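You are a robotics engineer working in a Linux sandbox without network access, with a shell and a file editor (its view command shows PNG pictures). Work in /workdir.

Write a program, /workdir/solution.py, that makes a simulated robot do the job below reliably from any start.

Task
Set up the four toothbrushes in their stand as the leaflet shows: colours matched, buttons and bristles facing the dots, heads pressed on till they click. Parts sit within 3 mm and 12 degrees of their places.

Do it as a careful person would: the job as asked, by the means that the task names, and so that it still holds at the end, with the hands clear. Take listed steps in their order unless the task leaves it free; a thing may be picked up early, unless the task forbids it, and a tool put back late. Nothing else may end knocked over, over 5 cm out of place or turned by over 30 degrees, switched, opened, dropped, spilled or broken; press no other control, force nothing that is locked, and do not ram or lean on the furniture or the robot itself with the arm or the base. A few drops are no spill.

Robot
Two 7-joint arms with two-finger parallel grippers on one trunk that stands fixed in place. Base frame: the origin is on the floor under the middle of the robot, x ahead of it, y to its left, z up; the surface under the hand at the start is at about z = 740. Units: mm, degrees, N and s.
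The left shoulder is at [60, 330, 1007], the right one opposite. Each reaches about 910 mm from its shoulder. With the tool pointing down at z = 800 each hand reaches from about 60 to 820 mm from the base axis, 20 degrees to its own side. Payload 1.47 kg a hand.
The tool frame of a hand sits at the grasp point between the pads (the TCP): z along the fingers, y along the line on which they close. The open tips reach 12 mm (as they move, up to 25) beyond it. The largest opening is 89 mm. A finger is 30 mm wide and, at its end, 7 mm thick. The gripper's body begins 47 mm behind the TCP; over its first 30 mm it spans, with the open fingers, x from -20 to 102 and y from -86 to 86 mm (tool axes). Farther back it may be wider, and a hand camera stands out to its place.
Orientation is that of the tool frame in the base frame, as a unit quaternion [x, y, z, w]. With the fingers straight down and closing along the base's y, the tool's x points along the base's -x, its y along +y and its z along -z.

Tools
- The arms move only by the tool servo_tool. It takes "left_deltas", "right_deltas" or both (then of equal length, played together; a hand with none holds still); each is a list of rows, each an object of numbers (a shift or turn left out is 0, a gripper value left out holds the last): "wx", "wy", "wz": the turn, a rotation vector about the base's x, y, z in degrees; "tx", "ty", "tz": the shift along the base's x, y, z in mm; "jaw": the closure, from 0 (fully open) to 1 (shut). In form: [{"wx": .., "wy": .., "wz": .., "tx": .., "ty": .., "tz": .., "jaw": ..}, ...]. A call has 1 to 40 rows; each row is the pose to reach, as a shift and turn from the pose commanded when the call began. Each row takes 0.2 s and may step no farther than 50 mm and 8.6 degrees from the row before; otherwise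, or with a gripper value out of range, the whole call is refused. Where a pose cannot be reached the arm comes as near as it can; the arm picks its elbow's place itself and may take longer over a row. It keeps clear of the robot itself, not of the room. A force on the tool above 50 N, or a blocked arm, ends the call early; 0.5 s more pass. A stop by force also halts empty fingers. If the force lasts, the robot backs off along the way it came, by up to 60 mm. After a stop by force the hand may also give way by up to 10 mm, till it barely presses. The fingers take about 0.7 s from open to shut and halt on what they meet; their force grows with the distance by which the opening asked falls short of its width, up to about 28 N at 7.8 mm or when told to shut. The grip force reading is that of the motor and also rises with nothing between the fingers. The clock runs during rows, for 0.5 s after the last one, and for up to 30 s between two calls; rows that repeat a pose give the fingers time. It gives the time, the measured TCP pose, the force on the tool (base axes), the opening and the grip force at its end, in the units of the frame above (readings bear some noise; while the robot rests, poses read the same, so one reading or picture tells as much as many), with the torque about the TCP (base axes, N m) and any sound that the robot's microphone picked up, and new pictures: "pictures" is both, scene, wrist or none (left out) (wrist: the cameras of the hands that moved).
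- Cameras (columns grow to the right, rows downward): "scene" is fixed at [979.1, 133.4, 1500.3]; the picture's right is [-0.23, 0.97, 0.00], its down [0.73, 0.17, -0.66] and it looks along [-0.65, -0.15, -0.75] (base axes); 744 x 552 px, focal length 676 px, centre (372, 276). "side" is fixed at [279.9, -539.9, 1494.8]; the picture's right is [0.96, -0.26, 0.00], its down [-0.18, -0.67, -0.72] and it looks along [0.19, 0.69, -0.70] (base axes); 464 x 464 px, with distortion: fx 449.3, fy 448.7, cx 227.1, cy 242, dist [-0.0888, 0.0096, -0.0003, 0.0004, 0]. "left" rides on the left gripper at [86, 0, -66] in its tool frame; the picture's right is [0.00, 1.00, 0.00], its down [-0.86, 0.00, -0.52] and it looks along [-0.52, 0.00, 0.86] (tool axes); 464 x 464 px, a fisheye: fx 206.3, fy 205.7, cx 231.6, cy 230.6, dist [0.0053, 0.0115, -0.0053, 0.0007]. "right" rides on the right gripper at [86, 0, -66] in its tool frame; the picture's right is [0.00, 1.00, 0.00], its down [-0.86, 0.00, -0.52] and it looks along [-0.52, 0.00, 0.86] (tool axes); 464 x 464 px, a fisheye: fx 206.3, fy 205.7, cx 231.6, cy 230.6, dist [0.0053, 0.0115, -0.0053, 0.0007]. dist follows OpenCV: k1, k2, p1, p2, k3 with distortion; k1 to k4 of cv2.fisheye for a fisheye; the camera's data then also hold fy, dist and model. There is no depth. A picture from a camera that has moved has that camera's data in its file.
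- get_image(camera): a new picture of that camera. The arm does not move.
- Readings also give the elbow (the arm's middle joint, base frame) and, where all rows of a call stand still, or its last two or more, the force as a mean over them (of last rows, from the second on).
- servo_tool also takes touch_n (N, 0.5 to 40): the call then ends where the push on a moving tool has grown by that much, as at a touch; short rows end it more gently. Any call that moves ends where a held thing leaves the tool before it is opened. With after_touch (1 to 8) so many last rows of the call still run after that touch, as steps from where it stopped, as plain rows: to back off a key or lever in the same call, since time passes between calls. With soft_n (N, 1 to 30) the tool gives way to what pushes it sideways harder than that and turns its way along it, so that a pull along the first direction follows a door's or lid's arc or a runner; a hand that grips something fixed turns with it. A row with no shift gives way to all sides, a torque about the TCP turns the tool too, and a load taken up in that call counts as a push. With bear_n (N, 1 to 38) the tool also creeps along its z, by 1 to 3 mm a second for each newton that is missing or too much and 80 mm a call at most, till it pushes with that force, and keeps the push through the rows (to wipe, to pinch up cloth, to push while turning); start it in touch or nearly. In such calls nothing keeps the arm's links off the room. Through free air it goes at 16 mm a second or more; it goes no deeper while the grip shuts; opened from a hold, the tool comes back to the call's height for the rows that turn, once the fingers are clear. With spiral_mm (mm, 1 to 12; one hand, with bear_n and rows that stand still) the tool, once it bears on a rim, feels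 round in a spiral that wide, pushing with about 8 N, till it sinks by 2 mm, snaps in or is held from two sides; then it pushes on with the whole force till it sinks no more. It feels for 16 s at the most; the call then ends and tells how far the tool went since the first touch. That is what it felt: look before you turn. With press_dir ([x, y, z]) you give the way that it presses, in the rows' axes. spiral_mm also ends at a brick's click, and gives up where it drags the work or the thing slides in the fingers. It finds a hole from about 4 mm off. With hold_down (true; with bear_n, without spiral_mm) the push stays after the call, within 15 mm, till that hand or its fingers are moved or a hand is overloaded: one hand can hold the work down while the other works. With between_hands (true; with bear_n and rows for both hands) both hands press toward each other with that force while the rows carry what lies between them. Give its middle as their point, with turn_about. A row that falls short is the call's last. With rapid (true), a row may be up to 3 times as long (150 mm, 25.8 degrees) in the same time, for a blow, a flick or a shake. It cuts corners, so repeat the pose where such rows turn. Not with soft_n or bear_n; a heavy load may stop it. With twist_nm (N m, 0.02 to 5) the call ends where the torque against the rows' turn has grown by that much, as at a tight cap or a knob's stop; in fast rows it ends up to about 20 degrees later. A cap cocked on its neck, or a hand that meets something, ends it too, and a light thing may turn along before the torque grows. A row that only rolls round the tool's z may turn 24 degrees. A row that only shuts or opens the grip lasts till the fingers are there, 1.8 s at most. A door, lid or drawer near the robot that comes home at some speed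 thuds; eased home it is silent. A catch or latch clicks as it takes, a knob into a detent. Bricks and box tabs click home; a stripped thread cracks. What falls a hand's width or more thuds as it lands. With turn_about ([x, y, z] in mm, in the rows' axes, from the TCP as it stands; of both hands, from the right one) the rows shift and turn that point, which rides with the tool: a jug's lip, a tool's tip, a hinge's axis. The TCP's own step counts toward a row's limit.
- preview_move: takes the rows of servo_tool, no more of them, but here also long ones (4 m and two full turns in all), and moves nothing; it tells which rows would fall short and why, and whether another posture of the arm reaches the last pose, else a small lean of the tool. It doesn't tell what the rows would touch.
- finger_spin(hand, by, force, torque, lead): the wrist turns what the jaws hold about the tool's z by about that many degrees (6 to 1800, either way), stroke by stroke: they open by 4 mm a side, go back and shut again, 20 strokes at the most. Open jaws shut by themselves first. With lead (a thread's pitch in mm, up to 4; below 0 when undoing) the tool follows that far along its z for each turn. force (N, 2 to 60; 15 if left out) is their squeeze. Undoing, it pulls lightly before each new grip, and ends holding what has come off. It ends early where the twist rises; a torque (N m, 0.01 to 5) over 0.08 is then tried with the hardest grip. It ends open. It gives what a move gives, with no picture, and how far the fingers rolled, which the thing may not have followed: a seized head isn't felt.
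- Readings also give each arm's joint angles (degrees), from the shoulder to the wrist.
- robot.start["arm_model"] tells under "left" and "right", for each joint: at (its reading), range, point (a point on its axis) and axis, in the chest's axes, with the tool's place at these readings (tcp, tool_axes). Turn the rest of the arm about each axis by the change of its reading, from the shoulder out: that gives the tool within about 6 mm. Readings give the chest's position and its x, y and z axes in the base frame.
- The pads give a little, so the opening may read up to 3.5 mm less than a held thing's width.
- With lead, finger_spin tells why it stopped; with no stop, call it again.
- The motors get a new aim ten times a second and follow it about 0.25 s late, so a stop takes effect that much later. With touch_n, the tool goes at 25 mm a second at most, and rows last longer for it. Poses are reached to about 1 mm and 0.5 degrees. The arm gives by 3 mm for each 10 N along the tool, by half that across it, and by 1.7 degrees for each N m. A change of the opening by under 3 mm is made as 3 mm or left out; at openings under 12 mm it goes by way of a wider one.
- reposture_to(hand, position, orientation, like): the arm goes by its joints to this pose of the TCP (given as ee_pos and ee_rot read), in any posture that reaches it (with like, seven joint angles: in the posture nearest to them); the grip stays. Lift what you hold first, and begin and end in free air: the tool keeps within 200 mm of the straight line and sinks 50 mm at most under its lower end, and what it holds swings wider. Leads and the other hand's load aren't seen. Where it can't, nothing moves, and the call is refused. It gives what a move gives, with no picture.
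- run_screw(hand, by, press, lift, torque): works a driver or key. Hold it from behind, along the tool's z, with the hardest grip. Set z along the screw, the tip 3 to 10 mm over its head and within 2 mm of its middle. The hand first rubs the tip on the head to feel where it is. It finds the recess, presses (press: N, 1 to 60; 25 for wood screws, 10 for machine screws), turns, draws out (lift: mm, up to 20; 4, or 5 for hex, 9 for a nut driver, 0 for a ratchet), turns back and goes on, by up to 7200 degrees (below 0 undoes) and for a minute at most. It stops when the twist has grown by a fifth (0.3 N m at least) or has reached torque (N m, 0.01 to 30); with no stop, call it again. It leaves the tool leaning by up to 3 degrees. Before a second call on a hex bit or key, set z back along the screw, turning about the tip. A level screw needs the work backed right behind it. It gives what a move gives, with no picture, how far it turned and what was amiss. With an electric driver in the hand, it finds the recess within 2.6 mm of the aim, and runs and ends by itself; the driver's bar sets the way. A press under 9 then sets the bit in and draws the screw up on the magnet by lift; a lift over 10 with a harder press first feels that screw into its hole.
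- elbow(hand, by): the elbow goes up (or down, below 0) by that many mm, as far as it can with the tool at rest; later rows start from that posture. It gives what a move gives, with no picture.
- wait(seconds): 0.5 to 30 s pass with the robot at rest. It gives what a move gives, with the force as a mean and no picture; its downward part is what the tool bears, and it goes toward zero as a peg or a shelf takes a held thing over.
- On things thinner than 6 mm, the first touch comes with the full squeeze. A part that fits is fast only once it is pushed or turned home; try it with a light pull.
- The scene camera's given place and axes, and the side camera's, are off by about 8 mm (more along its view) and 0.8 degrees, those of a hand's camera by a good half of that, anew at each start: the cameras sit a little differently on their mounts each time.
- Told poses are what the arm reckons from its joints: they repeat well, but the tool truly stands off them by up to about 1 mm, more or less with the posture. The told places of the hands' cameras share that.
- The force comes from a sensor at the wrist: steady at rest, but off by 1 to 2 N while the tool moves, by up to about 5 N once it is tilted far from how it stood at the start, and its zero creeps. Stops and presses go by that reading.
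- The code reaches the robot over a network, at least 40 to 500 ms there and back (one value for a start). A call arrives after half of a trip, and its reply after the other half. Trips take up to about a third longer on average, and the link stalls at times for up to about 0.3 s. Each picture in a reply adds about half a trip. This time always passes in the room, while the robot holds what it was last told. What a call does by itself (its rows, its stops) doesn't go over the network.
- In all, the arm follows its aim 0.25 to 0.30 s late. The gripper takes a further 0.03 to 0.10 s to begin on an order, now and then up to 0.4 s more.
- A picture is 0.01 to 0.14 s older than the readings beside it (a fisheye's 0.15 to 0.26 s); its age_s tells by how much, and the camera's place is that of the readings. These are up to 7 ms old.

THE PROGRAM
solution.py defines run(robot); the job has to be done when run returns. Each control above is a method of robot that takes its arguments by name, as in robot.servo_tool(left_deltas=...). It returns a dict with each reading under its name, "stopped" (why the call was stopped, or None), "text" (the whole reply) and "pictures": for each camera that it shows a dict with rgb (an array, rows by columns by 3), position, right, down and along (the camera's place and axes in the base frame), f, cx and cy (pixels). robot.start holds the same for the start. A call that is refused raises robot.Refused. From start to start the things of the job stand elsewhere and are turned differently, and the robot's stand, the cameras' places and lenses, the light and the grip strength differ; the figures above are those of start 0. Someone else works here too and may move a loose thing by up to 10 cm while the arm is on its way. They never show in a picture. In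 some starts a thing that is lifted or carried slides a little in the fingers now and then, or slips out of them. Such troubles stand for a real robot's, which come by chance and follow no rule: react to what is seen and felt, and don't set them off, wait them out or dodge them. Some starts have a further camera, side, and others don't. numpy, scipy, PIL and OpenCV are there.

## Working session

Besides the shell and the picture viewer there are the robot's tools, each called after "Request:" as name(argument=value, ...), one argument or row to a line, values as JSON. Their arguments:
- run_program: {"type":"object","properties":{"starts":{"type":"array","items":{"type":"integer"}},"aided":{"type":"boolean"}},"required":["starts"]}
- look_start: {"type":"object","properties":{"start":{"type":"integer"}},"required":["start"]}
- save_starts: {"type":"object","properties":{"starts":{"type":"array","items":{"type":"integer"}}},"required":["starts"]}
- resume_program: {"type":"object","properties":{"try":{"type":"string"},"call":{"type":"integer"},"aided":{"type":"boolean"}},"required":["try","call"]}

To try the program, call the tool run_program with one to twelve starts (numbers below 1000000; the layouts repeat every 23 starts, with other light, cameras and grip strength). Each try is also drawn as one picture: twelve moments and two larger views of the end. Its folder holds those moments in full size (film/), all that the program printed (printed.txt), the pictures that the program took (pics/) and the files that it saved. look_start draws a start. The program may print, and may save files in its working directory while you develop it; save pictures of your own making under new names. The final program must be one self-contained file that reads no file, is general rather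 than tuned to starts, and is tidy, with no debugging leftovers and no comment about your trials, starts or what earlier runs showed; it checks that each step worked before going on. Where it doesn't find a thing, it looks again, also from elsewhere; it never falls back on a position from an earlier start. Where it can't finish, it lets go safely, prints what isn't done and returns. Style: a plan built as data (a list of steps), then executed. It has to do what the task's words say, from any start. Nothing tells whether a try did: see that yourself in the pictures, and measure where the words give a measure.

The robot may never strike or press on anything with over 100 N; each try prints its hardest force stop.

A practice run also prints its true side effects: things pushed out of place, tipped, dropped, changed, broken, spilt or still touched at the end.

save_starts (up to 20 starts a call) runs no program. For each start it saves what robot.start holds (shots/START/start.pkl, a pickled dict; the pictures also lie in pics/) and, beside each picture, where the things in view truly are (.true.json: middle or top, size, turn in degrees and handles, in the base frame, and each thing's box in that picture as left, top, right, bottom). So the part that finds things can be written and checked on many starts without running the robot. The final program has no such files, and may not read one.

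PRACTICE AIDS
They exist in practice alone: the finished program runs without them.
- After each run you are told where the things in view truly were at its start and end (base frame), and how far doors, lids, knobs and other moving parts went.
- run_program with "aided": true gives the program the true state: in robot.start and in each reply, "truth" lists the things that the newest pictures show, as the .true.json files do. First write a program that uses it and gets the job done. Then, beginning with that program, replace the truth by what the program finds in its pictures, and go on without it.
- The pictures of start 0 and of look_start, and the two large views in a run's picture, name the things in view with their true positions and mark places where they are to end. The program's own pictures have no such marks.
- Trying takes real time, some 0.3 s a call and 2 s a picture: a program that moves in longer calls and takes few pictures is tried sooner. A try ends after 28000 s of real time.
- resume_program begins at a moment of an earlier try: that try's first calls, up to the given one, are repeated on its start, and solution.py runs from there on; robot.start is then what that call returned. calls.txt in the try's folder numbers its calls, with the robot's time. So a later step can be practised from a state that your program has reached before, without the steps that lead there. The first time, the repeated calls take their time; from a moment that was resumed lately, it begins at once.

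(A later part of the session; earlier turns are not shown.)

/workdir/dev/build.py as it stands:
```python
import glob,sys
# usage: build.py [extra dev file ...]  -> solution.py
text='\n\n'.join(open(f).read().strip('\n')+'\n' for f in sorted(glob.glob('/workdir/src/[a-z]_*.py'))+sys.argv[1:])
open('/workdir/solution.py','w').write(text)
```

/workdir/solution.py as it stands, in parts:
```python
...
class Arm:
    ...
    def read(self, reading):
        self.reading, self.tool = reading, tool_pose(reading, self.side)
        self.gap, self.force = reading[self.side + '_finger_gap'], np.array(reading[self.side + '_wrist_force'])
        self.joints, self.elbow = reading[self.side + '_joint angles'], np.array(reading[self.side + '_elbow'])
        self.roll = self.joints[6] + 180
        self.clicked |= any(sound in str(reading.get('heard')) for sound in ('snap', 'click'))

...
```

```bash
cd /workdir && cp -r src src_v35 2>/dev/null; python3 dev/build.py && wc -l solution.py && md5sum solution.py && python3 -c "import ast;ast.parse(open('solution.py').read())" && grep -n "truth\|open(" solution.py | head; ls; df -h . | tail -1
```

```text
1962 solution.py
2dda74fbfcc9cc4dccd45b884659ed73  solution.py
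dev
exp
out.txt
pics
runs
shots
solution.py
src
src_v2
src_v3
src_v31
src_v32
src_v33
src_v34
src_v35
start0
v
/dev/vda        252G   14G   68G  17% /
```

Request:
run_program(
  starts=[89,90,91,92,93,94],
  aided=false,
)

```text
start 89: the program ran to its end; ended at 685 s after 270 calls; force stops 0; side effects: none; picture: runs/028_start89/film.png
truly, at the start (base frame, mm): toothbrush stand middle [613.0, -135.0, 770.0], turned -54.0 degrees; blue toothbrush handle middle [483.0, 13.0, 818.0], turned -64.0 degrees; blue marker ring middle [631.0, -331.0, 764.0], turned -89.0 degrees; pink toothbrush handle middle [637.0, 99.0, 818.0], turned -119.0 degrees; pink marker ring middle [566.0, -331.0, 764.0], turned -89.0 degrees; green toothbrush handle middle [573.0, 44.0, 818.0], turned -89.0 degrees; green marker ring middle [631.0, -271.0, 764.0], turned -89.0 degrees; yellow toothbrush handle middle [507.0, 98.0, 818.0], turned -39.0 degrees; yellow marker ring middle [566.0, -271.0, 764.0], turned -89.0 degrees; new brush head middle [472.0, -102.0, 789.0], turned -89.0 degrees; new brush head middle [473.0, -168.0, 789.0], turned -54.0 degrees; new brush head middle [474.0, -231.0, 789.0], turned -114.0 degrees; new brush head middle [474.0, -298.0, 789.0], turned -74.0 degrees; grey work board middle [554.0, -121.0, 753.0], turned -89.0 degrees
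truly, at the end (base frame, mm): toothbrush stand middle [613.0, -135.0, 770.0], turned -54.0 degrees; blue toothbrush handle middle [572.0, -68.0, 828.0], turned -56.0 degrees; blue marker ring middle [572.0, -68.0, 870.0], turned 116.0 degrees; pink toothbrush handle middle [602.0, -111.0, 828.0], turned -52.0 degrees; pink marker ring middle [602.0, -111.0, 870.0], turned 80.0 degrees; green toothbrush handle middle [632.0, -153.0, 828.0], turned -54.0 degrees; green marker ring middle [633.0, -153.0, 870.0], turned 43.0 degrees; yellow toothbrush handle middle [663.0, -195.0, 828.0], turned -54.0 degrees; yellow marker ring middle [664.0, -195.0, 870.0], turned 13.0 degrees; new brush head middle [631.0, -154.0, 912.0], turned -48.0 degrees; new brush head middle [662.0, -196.0, 911.0], turned -53.0 degrees; new brush head middle [601.0, -112.0, 911.0], turned -53.0 degrees; new brush head middle [570.0, -70.0, 911.0], turned -53.0 degrees; boat funnel middle [545.0, 485.0, 762.0], turned -90.0 degrees; funnel crown middle [465.0, 561.0, 746.0], turned -90.0 degrees; boat funnel middle [545.0, 540.0, 762.0], turned -90.0 degrees

start 90: the program ran to its end; ended at 646 s after 261 calls; force stops 0; side effects: none; picture: runs/028_start90/film.png
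truly, at the start (base frame, mm): toothbrush stand middle [563.0, -44.0, 770.0], turned 135.0 degrees; blue toothbrush handle middle [435.0, 92.0, 818.0], turned -65.0 degrees; blue marker ring middle [582.0, -253.0, 764.0], turned -90.0 degrees; pink toothbrush handle middle [590.0, 177.0, 818.0], turned -120.0 degrees; pink marker ring middle [517.0, -253.0, 764.0], turned -90.0 degrees; green toothbrush handle middle [525.0, 122.0, 818.0], turned -90.0 degrees; green marker ring middle [581.0, -193.0, 764.0], turned -90.0 degrees; yellow toothbrush handle middle [460.0, 177.0, 818.0], turned -40.0 degrees; yellow marker ring middle [516.0, -193.0, 764.0], turned -90.0 degrees; new brush head middle [424.0, -23.0, 789.0], turned -90.0 degrees; new brush head middle [424.0, -90.0, 789.0], turned -55.0 degrees; new brush head middle [424.0, -152.0, 789.0], turned -115.0 degrees; new brush head middle [424.0, -219.0, 789.0], turned -75.0 degrees; grey work board middle [506.0, -43.0, 753.0], turned -90.0 degrees
truly, at the end (base frame, mm): toothbrush stand middle [563.0, -44.0, 770.0], turned 135.0 degrees; blue toothbrush handle middle [614.0, -103.0, 828.0], turned 135.0 degrees; blue marker ring middle [614.0, -104.0, 870.0], turned -68.0 degrees; pink toothbrush handle middle [577.0, -66.0, 828.0], turned 137.0 degrees; pink marker ring middle [577.0, -67.0, 870.0], turned -106.0 degrees; green toothbrush handle middle [540.0, -30.0, 828.0], turned 133.0 degrees; green marker ring middle [541.0, -29.0, 870.0], turned -122.0 degrees; yellow toothbrush handle middle [504.0, 7.0, 828.0], turned 134.0 degrees; yellow marker ring middle [503.0, 7.0, 870.0], turned -59.0 degrees; new brush head middle [505.0, 8.0, 911.0], turned 133.0 degrees; new brush head middle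 [542.0, -28.0, 911.0], turned 132.0 degrees; new brush head middle [615.0, -102.0, 911.0], turned 135.0 degrees; new brush head middle [578.0, -65.0, 912.0], turned 136.0 degrees; upper deck middle [585.0, 600.0, 750.0], turned -90.0 degrees

start 91: the program ran to its end; ended at 647 s after 270 calls; force stops 2, the hardest at 50 N; side effects: none; picture: runs/028_start91/film.png
truly, at the start (base frame, mm): toothbrush stand middle [690.0, -18.0, 770.0], turned -85.0 degrees; blue toothbrush handle middle [564.0, 96.0, 818.0], turned -60.0 degrees; blue marker ring middle [739.0, -235.0, 764.0], turned -85.0 degrees; pink toothbrush handle middle [711.0, 194.0, 818.0], turned -115.0 degrees; pink marker ring middle [674.0, -240.0, 764.0], turned -85.0 degrees; green toothbrush handle middle [651.0, 134.0, 818.0], turned -85.0 degrees; green marker ring middle [734.0, -175.0, 764.0], turned -85.0 degrees; yellow toothbrush handle middle [582.0, 183.0, 818.0], turned -35.0 degrees; yellow marker ring middle [669.0, -181.0, 764.0], turned -85.0 degrees; new brush head middle [562.0, -19.0, 789.0], turned -85.0 degrees; new brush head middle [568.0, -85.0, 789.0], turned -50.0 degrees; new brush head middle [574.0, -148.0, 789.0], turned -110.0 degrees; new brush head middle [579.0, -214.0, 789.0], turned -70.0 degrees; grey work board middle [646.0, -32.0, 753.0], turned -85.0 degrees
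truly, at the end (base frame, mm): toothbrush stand middle [690.0, -18.0, 770.0], turned -85.0 degrees; blue toothbrush handle middle [689.0, 60.0, 828.0], turned -86.0 degrees; blue marker ring middle [690.0, 60.0, 870.0], turned -4.0 degrees; pink toothbrush handle middle [694.0, 8.0, 828.0], turned -84.0 degrees; pink marker ring middle [694.0, 8.0, 870.0], turned 23.0 degrees; green toothbrush handle middle [698.0, -44.0, 828.0], turned -87.0 degrees; green marker ring middle [699.0, -44.0, 870.0], turned -156.0 degrees; yellow toothbrush handle middle [703.0, -95.0, 828.0], turned -86.0 degrees; yellow marker ring middle [703.0, -95.0, 870.0], turned -180.0 degrees; new brush head middle [701.0, -96.0, 911.0], turned -80.0 degrees; new brush head middle [692.0, 8.0, 911.0], turned -85.0 degrees; new brush head middle [696.0, -44.0, 911.0], turned -87.0 degrees; new brush head middle [687.0, 60.0, 911.0], turned -86.0 degrees; boat funnel middle [645.0, 585.0, 762.0], turned -90.0 degrees; funnel crown middle [565.0, 661.0, 746.0], turned -90.0 degrees; boat funnel middle [645.0, 640.0, 762.0], turned -90.0 degrees

start 92: the program ran to its end; ended at 684 s after 278 calls; force stops 1, the hardest at 50 N; side effects: none; picture: runs/028_start92/film.png
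truly, at the start (base frame, mm): toothbrush stand middle [525.0, 32.0, 770.0], turned -93.0 degrees; blue toothbrush handle middle [417.0, 162.0, 818.0], turned -68.0 degrees; blue marker ring middle [544.0, -189.0, 764.0], turned -93.0 degrees; pink toothbrush handle middle [576.0, 240.0, 818.0], turned -123.0 degrees; pink marker ring middle [479.0, -186.0, 764.0], turned -93.0 degrees; green toothbrush handle middle [508.0, 188.0, 818.0], turned -93.0 degrees; green marker ring middle [547.0, -130.0, 764.0], turned -93.0 degrees; yellow toothbrush handle middle [446.0, 246.0, 818.0], turned -43.0 degrees; yellow marker ring middle [482.0, -126.0, 764.0], turned -93.0 degrees; new brush head middle [399.0, 48.0, 789.0], turned -93.0 degrees; new brush head middle [396.0, -18.0, 789.0], turned -58.0 degrees; new brush head middle [393.0, -81.0, 789.0], turned -118.0 degrees; new brush head middle [389.0, -147.0, 789.0], turned -78.0 degrees; grey work board middle [480.0, 24.0, 753.0], turned -93.0 degrees; toothbrush leaflet middle [763.0, -25.0, 873.0], turned -90.0 degrees
truly, at the end (base frame, mm): toothbrush stand middle [525.0, 32.0, 770.0], turned -93.0 degrees; blue toothbrush handle middle [535.0, 109.0, 828.0], turned -93.0 degrees; blue marker ring middle [535.0, 109.0, 870.0], turned 4.0 degrees; pink toothbrush handle middle [533.0, 57.0, 828.0], turned -91.0 degrees; pink marker ring middle [533.0, 57.0, 870.0], turned 19.0 degrees; green toothbrush handle middle [530.0, 5.0, 828.0], turned -96.0 degrees; green marker ring middle [530.0, 5.0, 870.0], turned 22.0 degrees; yellow toothbrush handle middle [527.0, -46.0, 828.0], turned -93.0 degrees; yellow marker ring middle [527.0, -46.0, 870.0], turned -3.0 degrees; new brush head middle [525.0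, -46.0, 911.0], turned -93.0 degrees; new brush head middle [528.0, 5.0, 911.0], turned -94.0 degrees; new brush head middle [531.0, 57.0, 911.0], turned -95.0 degrees; new brush head middle [533.0, 109.0, 911.0], turned -87.0 degrees; boat funnel middle [495.0, 635.0, 762.0], turned -90.0 degrees

start 93: the program ran to its end; ended at 822 s after 295 calls; force stops 0; side effects: none; picture: runs/028_start93/film.png
truly, at the start (base frame, mm): toothbrush stand middle [695.0, -47.0, 770.0], turned 149.0 degrees; blue toothbrush handle middle [568.0, 117.0, 818.0], turned -63.0 degrees; blue marker ring middle [725.0, -223.0, 764.0], turned -88.0 degrees; pink toothbrush handle middle [719.0, 208.0, 818.0], turned -118.0 degrees; pink marker ring middle [660.0, -225.0, 764.0], turned -88.0 degrees; green toothbrush handle middle [656.0, 150.0, 818.0], turned -88.0 degrees; green marker ring middle [723.0, -163.0, 764.0], turned -88.0 degrees; yellow toothbrush handle middle [589.0, 203.0, 818.0], turned -38.0 degrees; yellow marker ring middle [658.0, -165.0, 764.0], turned -88.0 degrees; new brush head middle [560.0, 2.0, 789.0], turned -88.0 degrees; new brush head middle [562.0, -65.0, 789.0], turned -53.0 degrees; new brush head middle [565.0, -127.0, 789.0], turned -113.0 degrees; new brush head middle [567.0, -194.0, 789.0], turned -73.0 degrees
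truly, at the end (base frame, mm): toothbrush stand middle [695.0, -47.0, 770.0], turned 149.0 degrees; blue toothbrush handle middle [759.0, -91.0, 828.0], turned 149.0 degrees; blue marker ring middle [759.0, -91.0, 870.0], turned -27.0 degrees; pink toothbrush handle middle [715.0, -65.0, 828.0], turned 148.0 degrees; pink marker ring middle [714.0, -65.0, 870.0], turned -144.0 degrees; green toothbrush handle middle [670.0, -39.0, 828.0], turned 148.0 degrees; green marker ring middle [670.0, -38.0, 870.0], turned -100.0 degrees; yellow toothbrush handle middle [625.0, -12.0, 828.0], turned 149.0 degrees; yellow marker ring middle [625.0, -12.0, 870.0], turned -62.0 degrees; new brush head middle [626.0, -10.0, 911.0], turned 148.0 degrees; new brush head middle [671.0, -37.0, 911.0], turned 146.0 degrees; new brush head middle [716.0, -63.0, 911.0], turned 150.0 degrees; new brush head middle [760.0, -90.0, 911.0], turned 149.0 degrees; funnel crown middle [565.0, 611.0, 746.0], turned -90.0 degrees; boat funnel middle [645.0, 535.0, 762.0], turned -90.0 degrees; boat funnel middle [645.0, 590.0, 762.0], turned -90.0 degrees
trouble: the yellow handle has slipped in the fingers

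start 94: the program ran to its end; ended at 734 s after 289 calls; force stops 0; side effects: none; picture: runs/028_start94/film.png
truly, at the start (base frame, mm): toothbrush stand middle [634.0, -41.0, 770.0], turned -133.0 degrees; blue toothbrush handle middle [539.0, 126.0, 818.0], turned -71.0 degrees; blue marker ring middle [645.0, -233.0, 764.0], turned -96.0 degrees; pink toothbrush handle middle [702.0, 193.0, 818.0], turned -126.0 degrees; pink marker ring middle [580.0, -226.0, 764.0], turned -96.0 degrees; green toothbrush handle middle [632.0, 146.0, 818.0], turned -96.0 degrees; green marker ring middle [652.0, -173.0, 764.0], turned -96.0 degrees; yellow toothbrush handle middle [573.0, 208.0, 818.0], turned -46.0 degrees; yellow marker ring middle [587.0, -166.0, 764.0], turned -96.0 degrees; new brush head middle [514.0, 13.0, 789.0], turned -96.0 degrees; new brush head middle [507.0, -53.0, 789.0], turned -61.0 degrees; new brush head middle [500.0, -115.0, 789.0], turned -121.0 degrees; new brush head middle [493.0, -181.0, 789.0], turned -81.0 degrees; funnel crown middle [515.0, 673.0, 746.0], turned -90.0 degrees; funnel crown middle [515.0, 611.0, 746.0], turned -90.0 degrees; boat funnel middle [595.0, 590.0, 762.0], turned -90.0 degrees
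truly, at the end (base frame, mm): toothbrush stand middle [634.0, -41.0, 770.0], turned -133.0 degrees; blue toothbrush handle middle [692.0, 12.0, 828.0], turned -134.0 degrees; blue marker ring middle [692.0, 12.0, 870.0], turned 0.0 degrees; pink toothbrush handle middle [657.0, -26.0, 828.0], turned -132.0 degrees; pink marker ring middle [657.0, -26.0, 870.0], turned 40.0 degrees; green toothbrush handle middle [621.0, -65.0, 828.0], turned -134.0 degrees; green marker ring middle [621.0, -65.0, 870.0], turned -1.0 degrees; yellow toothbrush handle middle [586.0, -103.0, 828.0], turned -134.0 degrees; yellow marker ring middle [586.0, -103.0, 870.0], turned -90.0 degrees; new brush head middle [620.0, -63.0, 911.0], turned -132.0 degrees; new brush head middle [655.0, -25.0, 911.0], turned -131.0 degrees; new brush head middle [584.0, -101.0, 911.0], turned -134.0 degrees; new brush head middle [690.0, 13.0, 911.0], turned -130.0 degrees; boat funnel middle [595.0, 535.0, 762.0], turned -90.0 degrees; funnel crown middle [515.0, 611.0, 746.0], turned -90.0 degrees; boat funnel middle [595.0, 590.0, 762.0], turned -90.0 degrees
```

View /workdir/runs/028_start93/film.png

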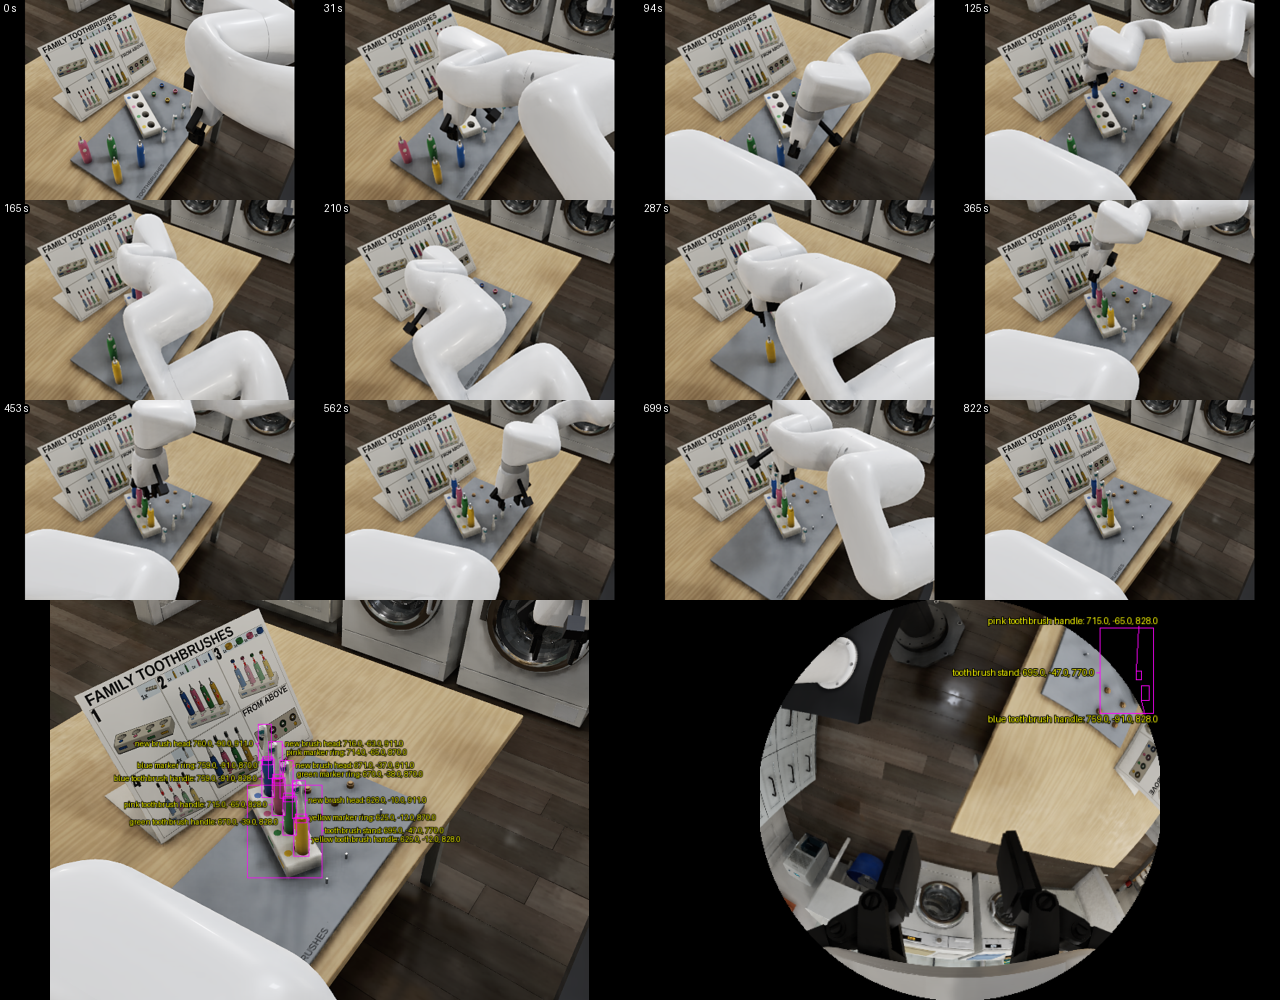

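```bash
cd /workdir && for s in 89 90 91 92 93 94; do echo "== $s"; cat runs/028_start$s/printed.txt; grep -ci "click" runs/028_start$s/calls.txt; grep -i "thud" runs/028_start$s/calls.txt | head -3; done; head -5 runs/028_start89/calls.txt; ls runs/028_start89
```

```text
== 89
0
== 90
0
== 91
0
== 92
0
== 93
trouble: the yellow handle has slipped in the fingers
0
== 94
0
1 1.6 s elbow
2 4.6 s servo_tool
3 7.2 s servo_tool
4 10.4 s servo_tool
5 13.0 s servo_tool
calls.txt
film
film.png
pics
printed.txt
solution.py
```

Request:
run_program(
  starts=[95,96,97,98,99,100,101,102],
  aided=false,
)

```text
start 95: the program ran to its end; ended at 641 s after 271 calls; force stops 0; side effects: none; picture: runs/029_start95/film.png
truly, at the start (base frame, mm): toothbrush stand middle [619.0, 92.0, 770.0], turned 55.0 degrees; blue toothbrush handle middle [502.0, 209.0, 818.0], turned -68.0 degrees; blue marker ring middle [629.0, -143.0, 764.0], turned -93.0 degrees; pink toothbrush handle middle [661.0, 286.0, 818.0], turned -123.0 degrees; pink marker ring middle [564.0, -140.0, 764.0], turned -93.0 degrees; green toothbrush handle middle [593.0, 234.0, 818.0], turned -93.0 degrees; green marker ring middle [632.0, -83.0, 764.0], turned -93.0 degrees; yellow toothbrush handle middle [531.0, 292.0, 818.0], turned -43.0 degrees; yellow marker ring middle [567.0, -80.0, 764.0], turned -93.0 degrees; new brush head middle [484.0, 94.0, 789.0], turned -93.0 degrees; new brush head middle [481.0, 28.0, 789.0], turned -58.0 degrees; new brush head middle [477.0, -35.0, 789.0], turned -118.0 degrees; new brush head middle [474.0, -101.0, 789.0], turned -78.0 degrees; grey work board middle [565.0, 70.0, 753.0], turned -93.0 degrees
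truly, at the end (base frame, mm): toothbrush stand middle [619.0, 92.0, 770.0], turned 55.0 degrees; blue toothbrush handle middle [569.0, 32.0, 828.0], turned 54.0 degrees; blue marker ring middle [569.0, 31.0, 870.0], turned 169.0 degrees; pink toothbrush handle middle [599.0, 74.0, 828.0], turned 55.0 degrees; pink marker ring middle [599.0, 74.0, 870.0], turned 152.0 degrees; green toothbrush handle middle [629.0, 116.0, 828.0], turned 52.0 degrees; green marker ring middle [629.0, 116.0, 870.0], turned -160.0 degrees; yellow toothbrush handle middle [659.0, 159.0, 828.0], turned 54.0 degrees; yellow marker ring middle [659.0, 159.0, 870.0], turned 146.0 degrees; new brush head middle [631.0, 115.0, 911.0], turned 55.0 degrees; new brush head middle [571.0, 30.0, 911.0], turned 55.0 degrees; new brush head middle [601.0, 73.0, 912.0], turned 57.0 degrees; new brush head middle [661.0, 158.0, 911.0], turned 58.0 degrees; boat funnel middle [545.0, 685.0, 762.0], turned -90.0 degrees

start 96: the program ran to its end; ended at 617 s after 262 calls; force stops 0; side effects: none; picture: runs/029_start96/film.png
truly, at the start (base frame, mm): toothbrush stand middle [600.0, -46.0, 770.0], turned -90.0 degrees; blue toothbrush handle middle [484.0, 78.0, 818.0], turned -65.0 degrees; blue marker ring middle [632.0, -266.0, 764.0], turned -90.0 degrees; pink toothbrush handle middle [638.0, 164.0, 818.0], turned -120.0 degrees; pink marker ring middle [567.0, -267.0, 764.0], turned -90.0 degrees; green toothbrush handle middle [574.0, 108.0, 818.0], turned -90.0 degrees; green marker ring middle [631.0, -206.0, 764.0], turned -90.0 degrees; yellow toothbrush handle middle [508.0, 163.0, 818.0], turned -40.0 degrees; yellow marker ring middle [566.0, -207.0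, 764.0], turned -90.0 degrees; new brush head middle [473.0, -38.0, 789.0], turned -90.0 degrees; new brush head middle [474.0, -104.0, 789.0], turned -55.0 degrees; new brush head middle [474.0, -167.0, 789.0], turned -115.0 degrees; new brush head middle [475.0, -233.0, 789.0], turned -75.0 degrees; grey work board middle [555.0, -57.0, 753.0], turned -90.0 degrees
truly, at the end (base frame, mm): toothbrush stand middle [600.0, -46.0, 770.0], turned -90.0 degrees; blue toothbrush handle middle [606.0, 31.0, 828.0], turned -90.0 degrees; blue marker ring middle [606.0, 31.0, 870.0], turned 50.0 degrees; pink toothbrush handle middle [606.0, -20.0, 828.0], turned -90.0 degrees; pink marker ring middle [606.0, -20.0, 870.0], turned 42.0 degrees; green toothbrush handle middle [607.0, -72.0, 828.0], turned -90.0 degrees; green marker ring middle [607.0, -72.0, 870.0], turned 123.0 degrees; yellow toothbrush handle middle [607.0, -124.0, 828.0], turned -90.0 degrees; yellow marker ring middle [607.0, -124.0, 870.0], turned 73.0 degrees; new brush head middle [605.0, -124.0, 911.0], turned -89.0 degrees; new brush head middle [605.0, -72.0, 911.0], turned -88.0 degrees; new brush head middle [604.0, -20.0, 911.0], turned -89.0 degrees; new brush head middle [604.0, 31.0, 912.0], turned -89.0 degrees; boat funnel middle [545.0, 535.0, 762.0], turned -90.0 degrees; funnel crown middle [465.0, 611.0, 746.0], turned -90.0 degrees; boat funnel middle [545.0, 590.0, 762.0], turned -90.0 degrees

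start 97: the program ran to its end; ended at 751 s after 335 calls; force stops 0; side effects: none; picture: runs/029_start97/film.png
truly, at the start (base frame, mm): toothbrush stand middle [613.0, 78.0, 770.0], turned -124.0 degrees; blue toothbrush handle middle [509.0, 212.0, 818.0], turned -64.0 degrees; blue marker ring middle [658.0, -131.0, 764.0], turned -89.0 degrees; pink toothbrush handle middle [663.0, 299.0, 818.0], turned -119.0 degrees; pink marker ring middle [593.0, -132.0, 764.0], turned -89.0 degrees; green toothbrush handle middle [599.0, 243.0, 818.0], turned -89.0 degrees; green marker ring middle [657.0, -71.0, 764.0], turned -89.0 degrees; yellow toothbrush handle middle [533.0, 297.0, 818.0], turned -39.0 degrees; yellow marker ring middle [592.0, -72.0, 764.0], turned -89.0 degrees; new brush head middle [498.0, 97.0, 789.0], turned -89.0 degrees; new brush head middle [499.0, 31.0, 789.0], turned -54.0 degrees; new brush head middle [500.0, -32.0, 789.0], turned -114.0 degrees; new brush head middle [500.0, -98.0, 789.0], turned -74.0 degrees; grey work board middle [581.0, 78.0, 753.0], turned -89.0 degrees
truly, at the end (base frame, mm): toothbrush stand middle [613.0, 78.0, 770.0], turned -124.0 degrees; blue toothbrush handle middle [662.0, 139.0, 828.0], turned -124.0 degrees; blue marker ring middle [662.0, 140.0, 870.0], turned -118.0 degrees; pink toothbrush handle middle [632.0, 96.0, 828.0], turned -123.0 degrees; pink marker ring middle [632.0, 96.0, 870.0], turned -19.0 degrees; green toothbrush handle middle [603.0, 53.0, 828.0], turned -126.0 degrees; green marker ring middle [603.0, 53.0, 870.0], turned -23.0 degrees; yellow toothbrush handle middle [574.0, 10.0, 828.0], turned -125.0 degrees; yellow marker ring middle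 [574.0, 10.0, 870.0], turned 77.0 degrees; new brush head middle [601.0, 55.0, 911.0], turned -124.0 degrees; new brush head middle [572.0, 11.0, 911.0], turned -123.0 degrees; new brush head middle [631.0, 98.0, 911.0], turned -125.0 degrees; new brush head middle [660.0, 141.0, 911.0], turned -123.0 degrees; boat funnel middle [595.0, 635.0, 762.0], turned -90.0 degrees; funnel crown middle [515.0, 711.0, 746.0], turned -90.0 degrees; boat funnel middle [595.0, 690.0, 762.0], turned -90.0 degrees
trouble: the teal head does not go on

start 98: the program ran to its end; ended at 1316 s after 443 calls; force stops 0; side effects: none; picture: runs/029_start98/film.png
truly, at the start (base frame, mm): toothbrush stand middle [575.0, 34.0, 770.0], turned -87.0 degrees; blue toothbrush handle middle [453.0, 153.0, 818.0], turned -62.0 degrees; blue marker ring middle [616.0, -184.0, 764.0], turned -87.0 degrees; pink toothbrush handle middle [604.0, 246.0, 818.0], turned -117.0 degrees; pink marker ring middle [551.0, -188.0, 764.0], turned -87.0 degrees; green toothbrush handle middle [542.0, 187.0, 818.0], turned -87.0 degrees; green marker ring middle [613.0, -125.0, 764.0], turned -87.0 degrees; yellow toothbrush handle middle [474.0, 239.0, 818.0], turned -37.0 degrees; yellow marker ring middle [548.0, -128.0, 764.0], turned -87.0 degrees; new brush head middle [447.0, 37.0, 789.0], turned -87.0 degrees; new brush head middle [451.0, -29.0, 789.0], turned -52.0 degrees; new brush head middle [454.0, -92.0, 789.0], turned -112.0 degrees; new brush head middle [457.0, -158.0, 789.0], turned -72.0 degrees; grey work board middle [530.0, 22.0, 753.0], turned -87.0 degrees; toothbrush leaflet middle [824.0, 38.0, 873.0], turned -94.0 degrees
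truly, at the end (base frame, mm): toothbrush stand middle [575.0, 34.0, 770.0], turned -87.0 degrees; blue toothbrush handle middle [577.0, 112.0, 828.0], turned -88.0 degrees; blue marker ring middle [576.0, 111.0, 870.0], turned 53.0 degrees; pink toothbrush handle middle [579.0, 60.0, 828.0], turned -94.0 degrees; pink marker ring middle [579.0, 61.0, 870.0], turned 108.0 degrees; green toothbrush handle middle [583.0, 8.0, 828.0], turned -93.0 degrees; green marker ring middle [583.0, 8.0, 870.0], turned 64.0 degrees; yellow toothbrush handle middle [584.0, -44.0, 828.0], turned -90.0 degrees; yellow marker ring middle [584.0, -44.0, 870.0], turned 82.0 degrees; new brush head middle [582.0, -44.0, 911.0], turned -88.0 degrees; new brush head middle [580.0, 8.0, 911.0], turned -89.0 degrees; new brush head middle [575.0, 111.0, 911.0], turned -85.0 degrees; new brush head middle [577.0, 60.0, 911.0], turned -87.0 degrees; boat funnel middle [545.0, 685.0, 762.0], turned -90.0 degrees
trouble: the pink handle has slipped in the fingers
trouble: the pink handle is not where it was
trouble: the pink handle is not where it was

start 99: the program ran to its end; ended at 638 s after 266 calls; force stops 0; side effects: none; picture: runs/029_start99/film.png
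truly, at the start (base frame, mm): toothbrush stand middle [693.0, -34.0, 770.0], turned -85.0 degrees; blue toothbrush handle middle [567.0, 80.0, 818.0], turned -60.0 degrees; blue marker ring middle [743.0, -250.0, 764.0], turned -85.0 degrees; pink toothbrush handle middle [713.0, 179.0, 818.0], turned -115.0 degrees; pink marker ring middle [679.0, -256.0, 764.0], turned -85.0 degrees; green toothbrush handle middle [654.0, 118.0, 818.0], turned -85.0 degrees; green marker ring middle [738.0, -190.0, 764.0], turned -85.0 degrees; yellow toothbrush handle middle [584.0, 167.0, 818.0], turned -35.0 degrees; yellow marker ring middle [673.0, -196.0, 764.0], turned -85.0 degrees; new brush head middle [566.0, -35.0, 789.0], turned -85.0 degrees; new brush head middle [572.0, -101.0, 789.0], turned -50.0 degrees; new brush head middle [578.0, -164.0, 789.0], turned -110.0 degrees; new brush head middle [584.0, -230.0, 789.0], turned -70.0 degrees; grey work board middle [649.0, -48.0, 753.0], turned -85.0 degrees
truly, at the end (base frame, mm): toothbrush stand middle [693.0, -34.0, 770.0], turned -85.0 degrees; blue toothbrush handle middle [692.0, 45.0, 828.0], turned -84.0 degrees; blue marker ring middle [693.0, 44.0, 870.0], turned -8.0 degrees; pink toothbrush handle middle [697.0, -7.0, 828.0], turned -84.0 degrees; pink marker ring middle [697.0, -7.0, 870.0], turned 30.0 degrees; green toothbrush handle middle [701.0, -58.0, 828.0], turned -85.0 degrees; green marker ring middle [701.0, -58.0, 870.0], turned -163.0 degrees; yellow toothbrush handle middle [707.0, -111.0, 828.0], turned -84.0 degrees; yellow marker ring middle [707.0, -111.0, 870.0], turned 175.0 degrees; new brush head middle [705.0, -111.0, 911.0], turned -83.0 degrees; new brush head middle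 [695.0, -7.0, 911.0], turned -84.0 degrees; new brush head middle [699.0, -59.0, 911.0], turned -85.0 degrees; new brush head middle [690.0, 44.0, 911.0], turned -85.0 degrees; boat funnel middle [645.0, 535.0, 762.0], turned -90.0 degrees; boat funnel middle [645.0, 590.0, 762.0], turned -90.0 degrees

start 100: the program ran to its end; ended at 661 s after 274 calls; force stops 1, the hardest at 50 N; side effects: none; picture: runs/029_start100/film.png
truly, at the start (base frame, mm): toothbrush stand middle [636.0, -7.0, 770.0], turned -85.0 degrees; blue toothbrush handle middle [510.0, 106.0, 818.0], turned -60.0 degrees; blue marker ring middle [686.0, -224.0, 764.0], turned -85.0 degrees; pink toothbrush handle middle [656.0, 205.0, 818.0], turned -115.0 degrees; pink marker ring middle [622.0, -230.0, 764.0], turned -85.0 degrees; green toothbrush handle middle [597.0, 145.0, 818.0], turned -85.0 degrees; green marker ring middle [681.0, -164.0, 764.0], turned -85.0 degrees; yellow toothbrush handle middle [527.0, 193.0, 818.0], turned -35.0 degrees; yellow marker ring middle [616.0, -170.0, 764.0], turned -85.0 degrees; new brush head middle [508.0, -9.0, 789.0], turned -85.0 degrees; new brush head middle [515.0, -75.0, 789.0], turned -50.0 degrees; new brush head middle [521.0, -138.0, 789.0], turned -110.0 degrees; new brush head middle [527.0, -204.0, 789.0], turned -70.0 degrees; grey work board middle [592.0, -22.0, 753.0], turned -85.0 degrees
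truly, at the end (base frame, mm): toothbrush stand middle [636.0, -7.0, 770.0], turned -85.0 degrees; blue toothbrush handle middle [635.0, 71.0, 828.0], turned -85.0 degrees; blue marker ring middle [635.0, 71.0, 870.0], turned 11.0 degrees; pink toothbrush handle middle [640.0, 19.0, 828.0], turned -83.0 degrees; pink marker ring middle [640.0, 19.0, 870.0], turned 23.0 degrees; green toothbrush handle middle [645.0, -33.0, 828.0], turned -87.0 degrees; green marker ring middle [645.0, -33.0, 870.0], turned 99.0 degrees; yellow toothbrush handle middle [649.0, -84.0, 828.0], turned -84.0 degrees; yellow marker ring middle [649.0, -84.0, 870.0], turned 75.0 degrees; new brush head middle [647.0, -85.0, 911.0], turned -84.0 degrees; new brush head middle [643.0, -33.0, 911.0], turned -86.0 degrees; new brush head middle [638.0, 19.0, 911.0], turned -82.0 degrees; new brush head middle [633.0, 70.0, 911.0], turned -84.0 degrees; boat funnel middle [595.0, 585.0, 762.0], turned -90.0 degrees; funnel crown middle [515.0, 661.0, 746.0], turned -90.0 degrees; boat funnel middle [595.0, 640.0, 762.0], turned -90.0 degrees

start 101: the program ran to its end; ended at 617 s after 261 calls; force stops 1, the hardest at 50 N; side effects: none; picture: runs/029_start101/film.png
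truly, at the start (base frame, mm): toothbrush stand middle [558.0, 78.0, 770.0], turned -92.0 degrees; blue toothbrush handle middle [448.0, 207.0, 818.0], turned -67.0 degrees; blue marker ring middle [580.0, -143.0, 764.0], turned -92.0 degrees; pink toothbrush handle middle [605.0, 287.0, 818.0], turned -122.0 degrees; pink marker ring middle [515.0, -140.0, 764.0], turned -92.0 degrees; green toothbrush handle middle [539.0, 234.0, 818.0], turned -92.0 degrees; green marker ring middle [582.0, -83.0, 764.0], turned -92.0 degrees; yellow toothbrush handle middle [476.0, 291.0, 818.0], turned -42.0 degrees; yellow marker ring middle [517.0, -80.0, 764.0], turned -92.0 degrees; new brush head middle [431.0, 93.0, 789.0], turned -92.0 degrees; new brush head middle [429.0, 27.0, 789.0], turned -57.0 degrees; new brush head middle [427.0, -36.0, 789.0], turned -117.0 degrees; new brush head middle [425.0, -103.0, 789.0], turned -77.0 degrees; grey work board middle [513.0, 70.0, 753.0], turned -92.0 degrees
truly, at the end (base frame, mm): toothbrush stand middle [558.0, 78.0, 770.0], turned -92.0 degrees; blue toothbrush handle middle [567.0, 156.0, 828.0], turned -93.0 degrees; blue marker ring middle [567.0, 156.0, 870.0], turned 8.0 degrees; pink toothbrush handle middle [565.0, 104.0, 828.0], turned -93.0 degrees; pink marker ring middle [565.0, 104.0, 870.0], turned 75.0 degrees; green toothbrush handle middle [564.0, 52.0, 828.0], turned -93.0 degrees; green marker ring middle [564.0, 52.0, 870.0], turned 33.0 degrees; yellow toothbrush handle middle [562.0, 0.0, 828.0], turned -92.0 degrees; yellow marker ring middle [562.0, 1.0, 870.0], turned 65.0 degrees; new brush head middle [560.0, 0.0, 911.0], turned -91.0 degrees; new brush head middle [561.0, 52.0,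 911.0], turned -96.0 degrees; new brush head middle [563.0, 104.0, 911.0], turned -92.0 degrees; new brush head middle [565.0, 156.0, 911.0], turned -92.0 degrees; boat funnel middle [495.0, 635.0, 762.0], turned -90.0 degrees

start 102: the program ran to its end; ended at 732 s after 301 calls; force stops 0; side effects: none; picture: runs/029_start102/film.png
truly, at the start (base frame, mm): toothbrush stand middle [619.0, -24.0, 770.0], turned 42.0 degrees; blue toothbrush handle middle [515.0, 122.0, 818.0], turned -68.0 degrees; blue marker ring middle [643.0, -230.0, 764.0], turned -93.0 degrees; pink toothbrush handle middle [674.0, 199.0, 818.0], turned -123.0 degrees; pink marker ring middle [578.0, -227.0, 764.0], turned -93.0 degrees; green toothbrush handle middle [607.0, 147.0, 818.0], turned -93.0 degrees; green marker ring middle [646.0, -170.0, 764.0], turned -93.0 degrees; yellow toothbrush handle middle [545.0, 205.0, 818.0], turned -43.0 degrees; yellow marker ring middle [581.0, -167.0, 764.0], turned -93.0 degrees; new brush head middle [497.0, 7.0, 789.0], turned -93.0 degrees; new brush head middle [494.0, -59.0, 789.0], turned -58.0 degrees; new brush head middle [491.0, -121.0, 789.0], turned -118.0 degrees; new brush head middle [487.0, -188.0, 789.0], turned -78.0 degrees; grey work board middle [578.0, -17.0, 753.0], turned -93.0 degrees
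truly, at the end (base frame, mm): toothbrush stand middle [619.0, -24.0, 770.0], turned 42.0 degrees; blue toothbrush handle middle [557.0, -72.0, 828.0], turned 42.0 degrees; blue marker ring middle [557.0, -71.0, 870.0], turned -160.0 degrees; pink toothbrush handle middle [596.0, -36.0, 828.0], turned 44.0 degrees; pink marker ring middle [595.0, -36.0, 870.0], turned 169.0 degrees; green toothbrush handle middle [635.0, -2.0, 828.0], turned 40.0 degrees; green marker ring middle [635.0, -2.0, 870.0], turned -141.0 degrees; yellow toothbrush handle middle [673.0, 33.0, 828.0], turned 41.0 degrees; yellow marker ring middle [673.0, 33.0, 870.0], turned -159.0 degrees; new brush head middle [675.0, 31.0, 911.0], turned 46.0 degrees; new brush head middle [597.0, -38.0, 911.0], turned 42.0 degrees; new brush head middle [558.0, -73.0, 911.0], turned 41.0 degrees; new brush head middle [636.0, -3.0, 911.0], turned 43.0 degrees; boat funnel middle [595.0, 585.0, 762.0], turned -90.0 degrees; funnel crown middle [515.0, 661.0, 746.0], turned -90.0 degrees; boat funnel middle [595.0, 640.0, 762.0], turned -90.0 degrees
```

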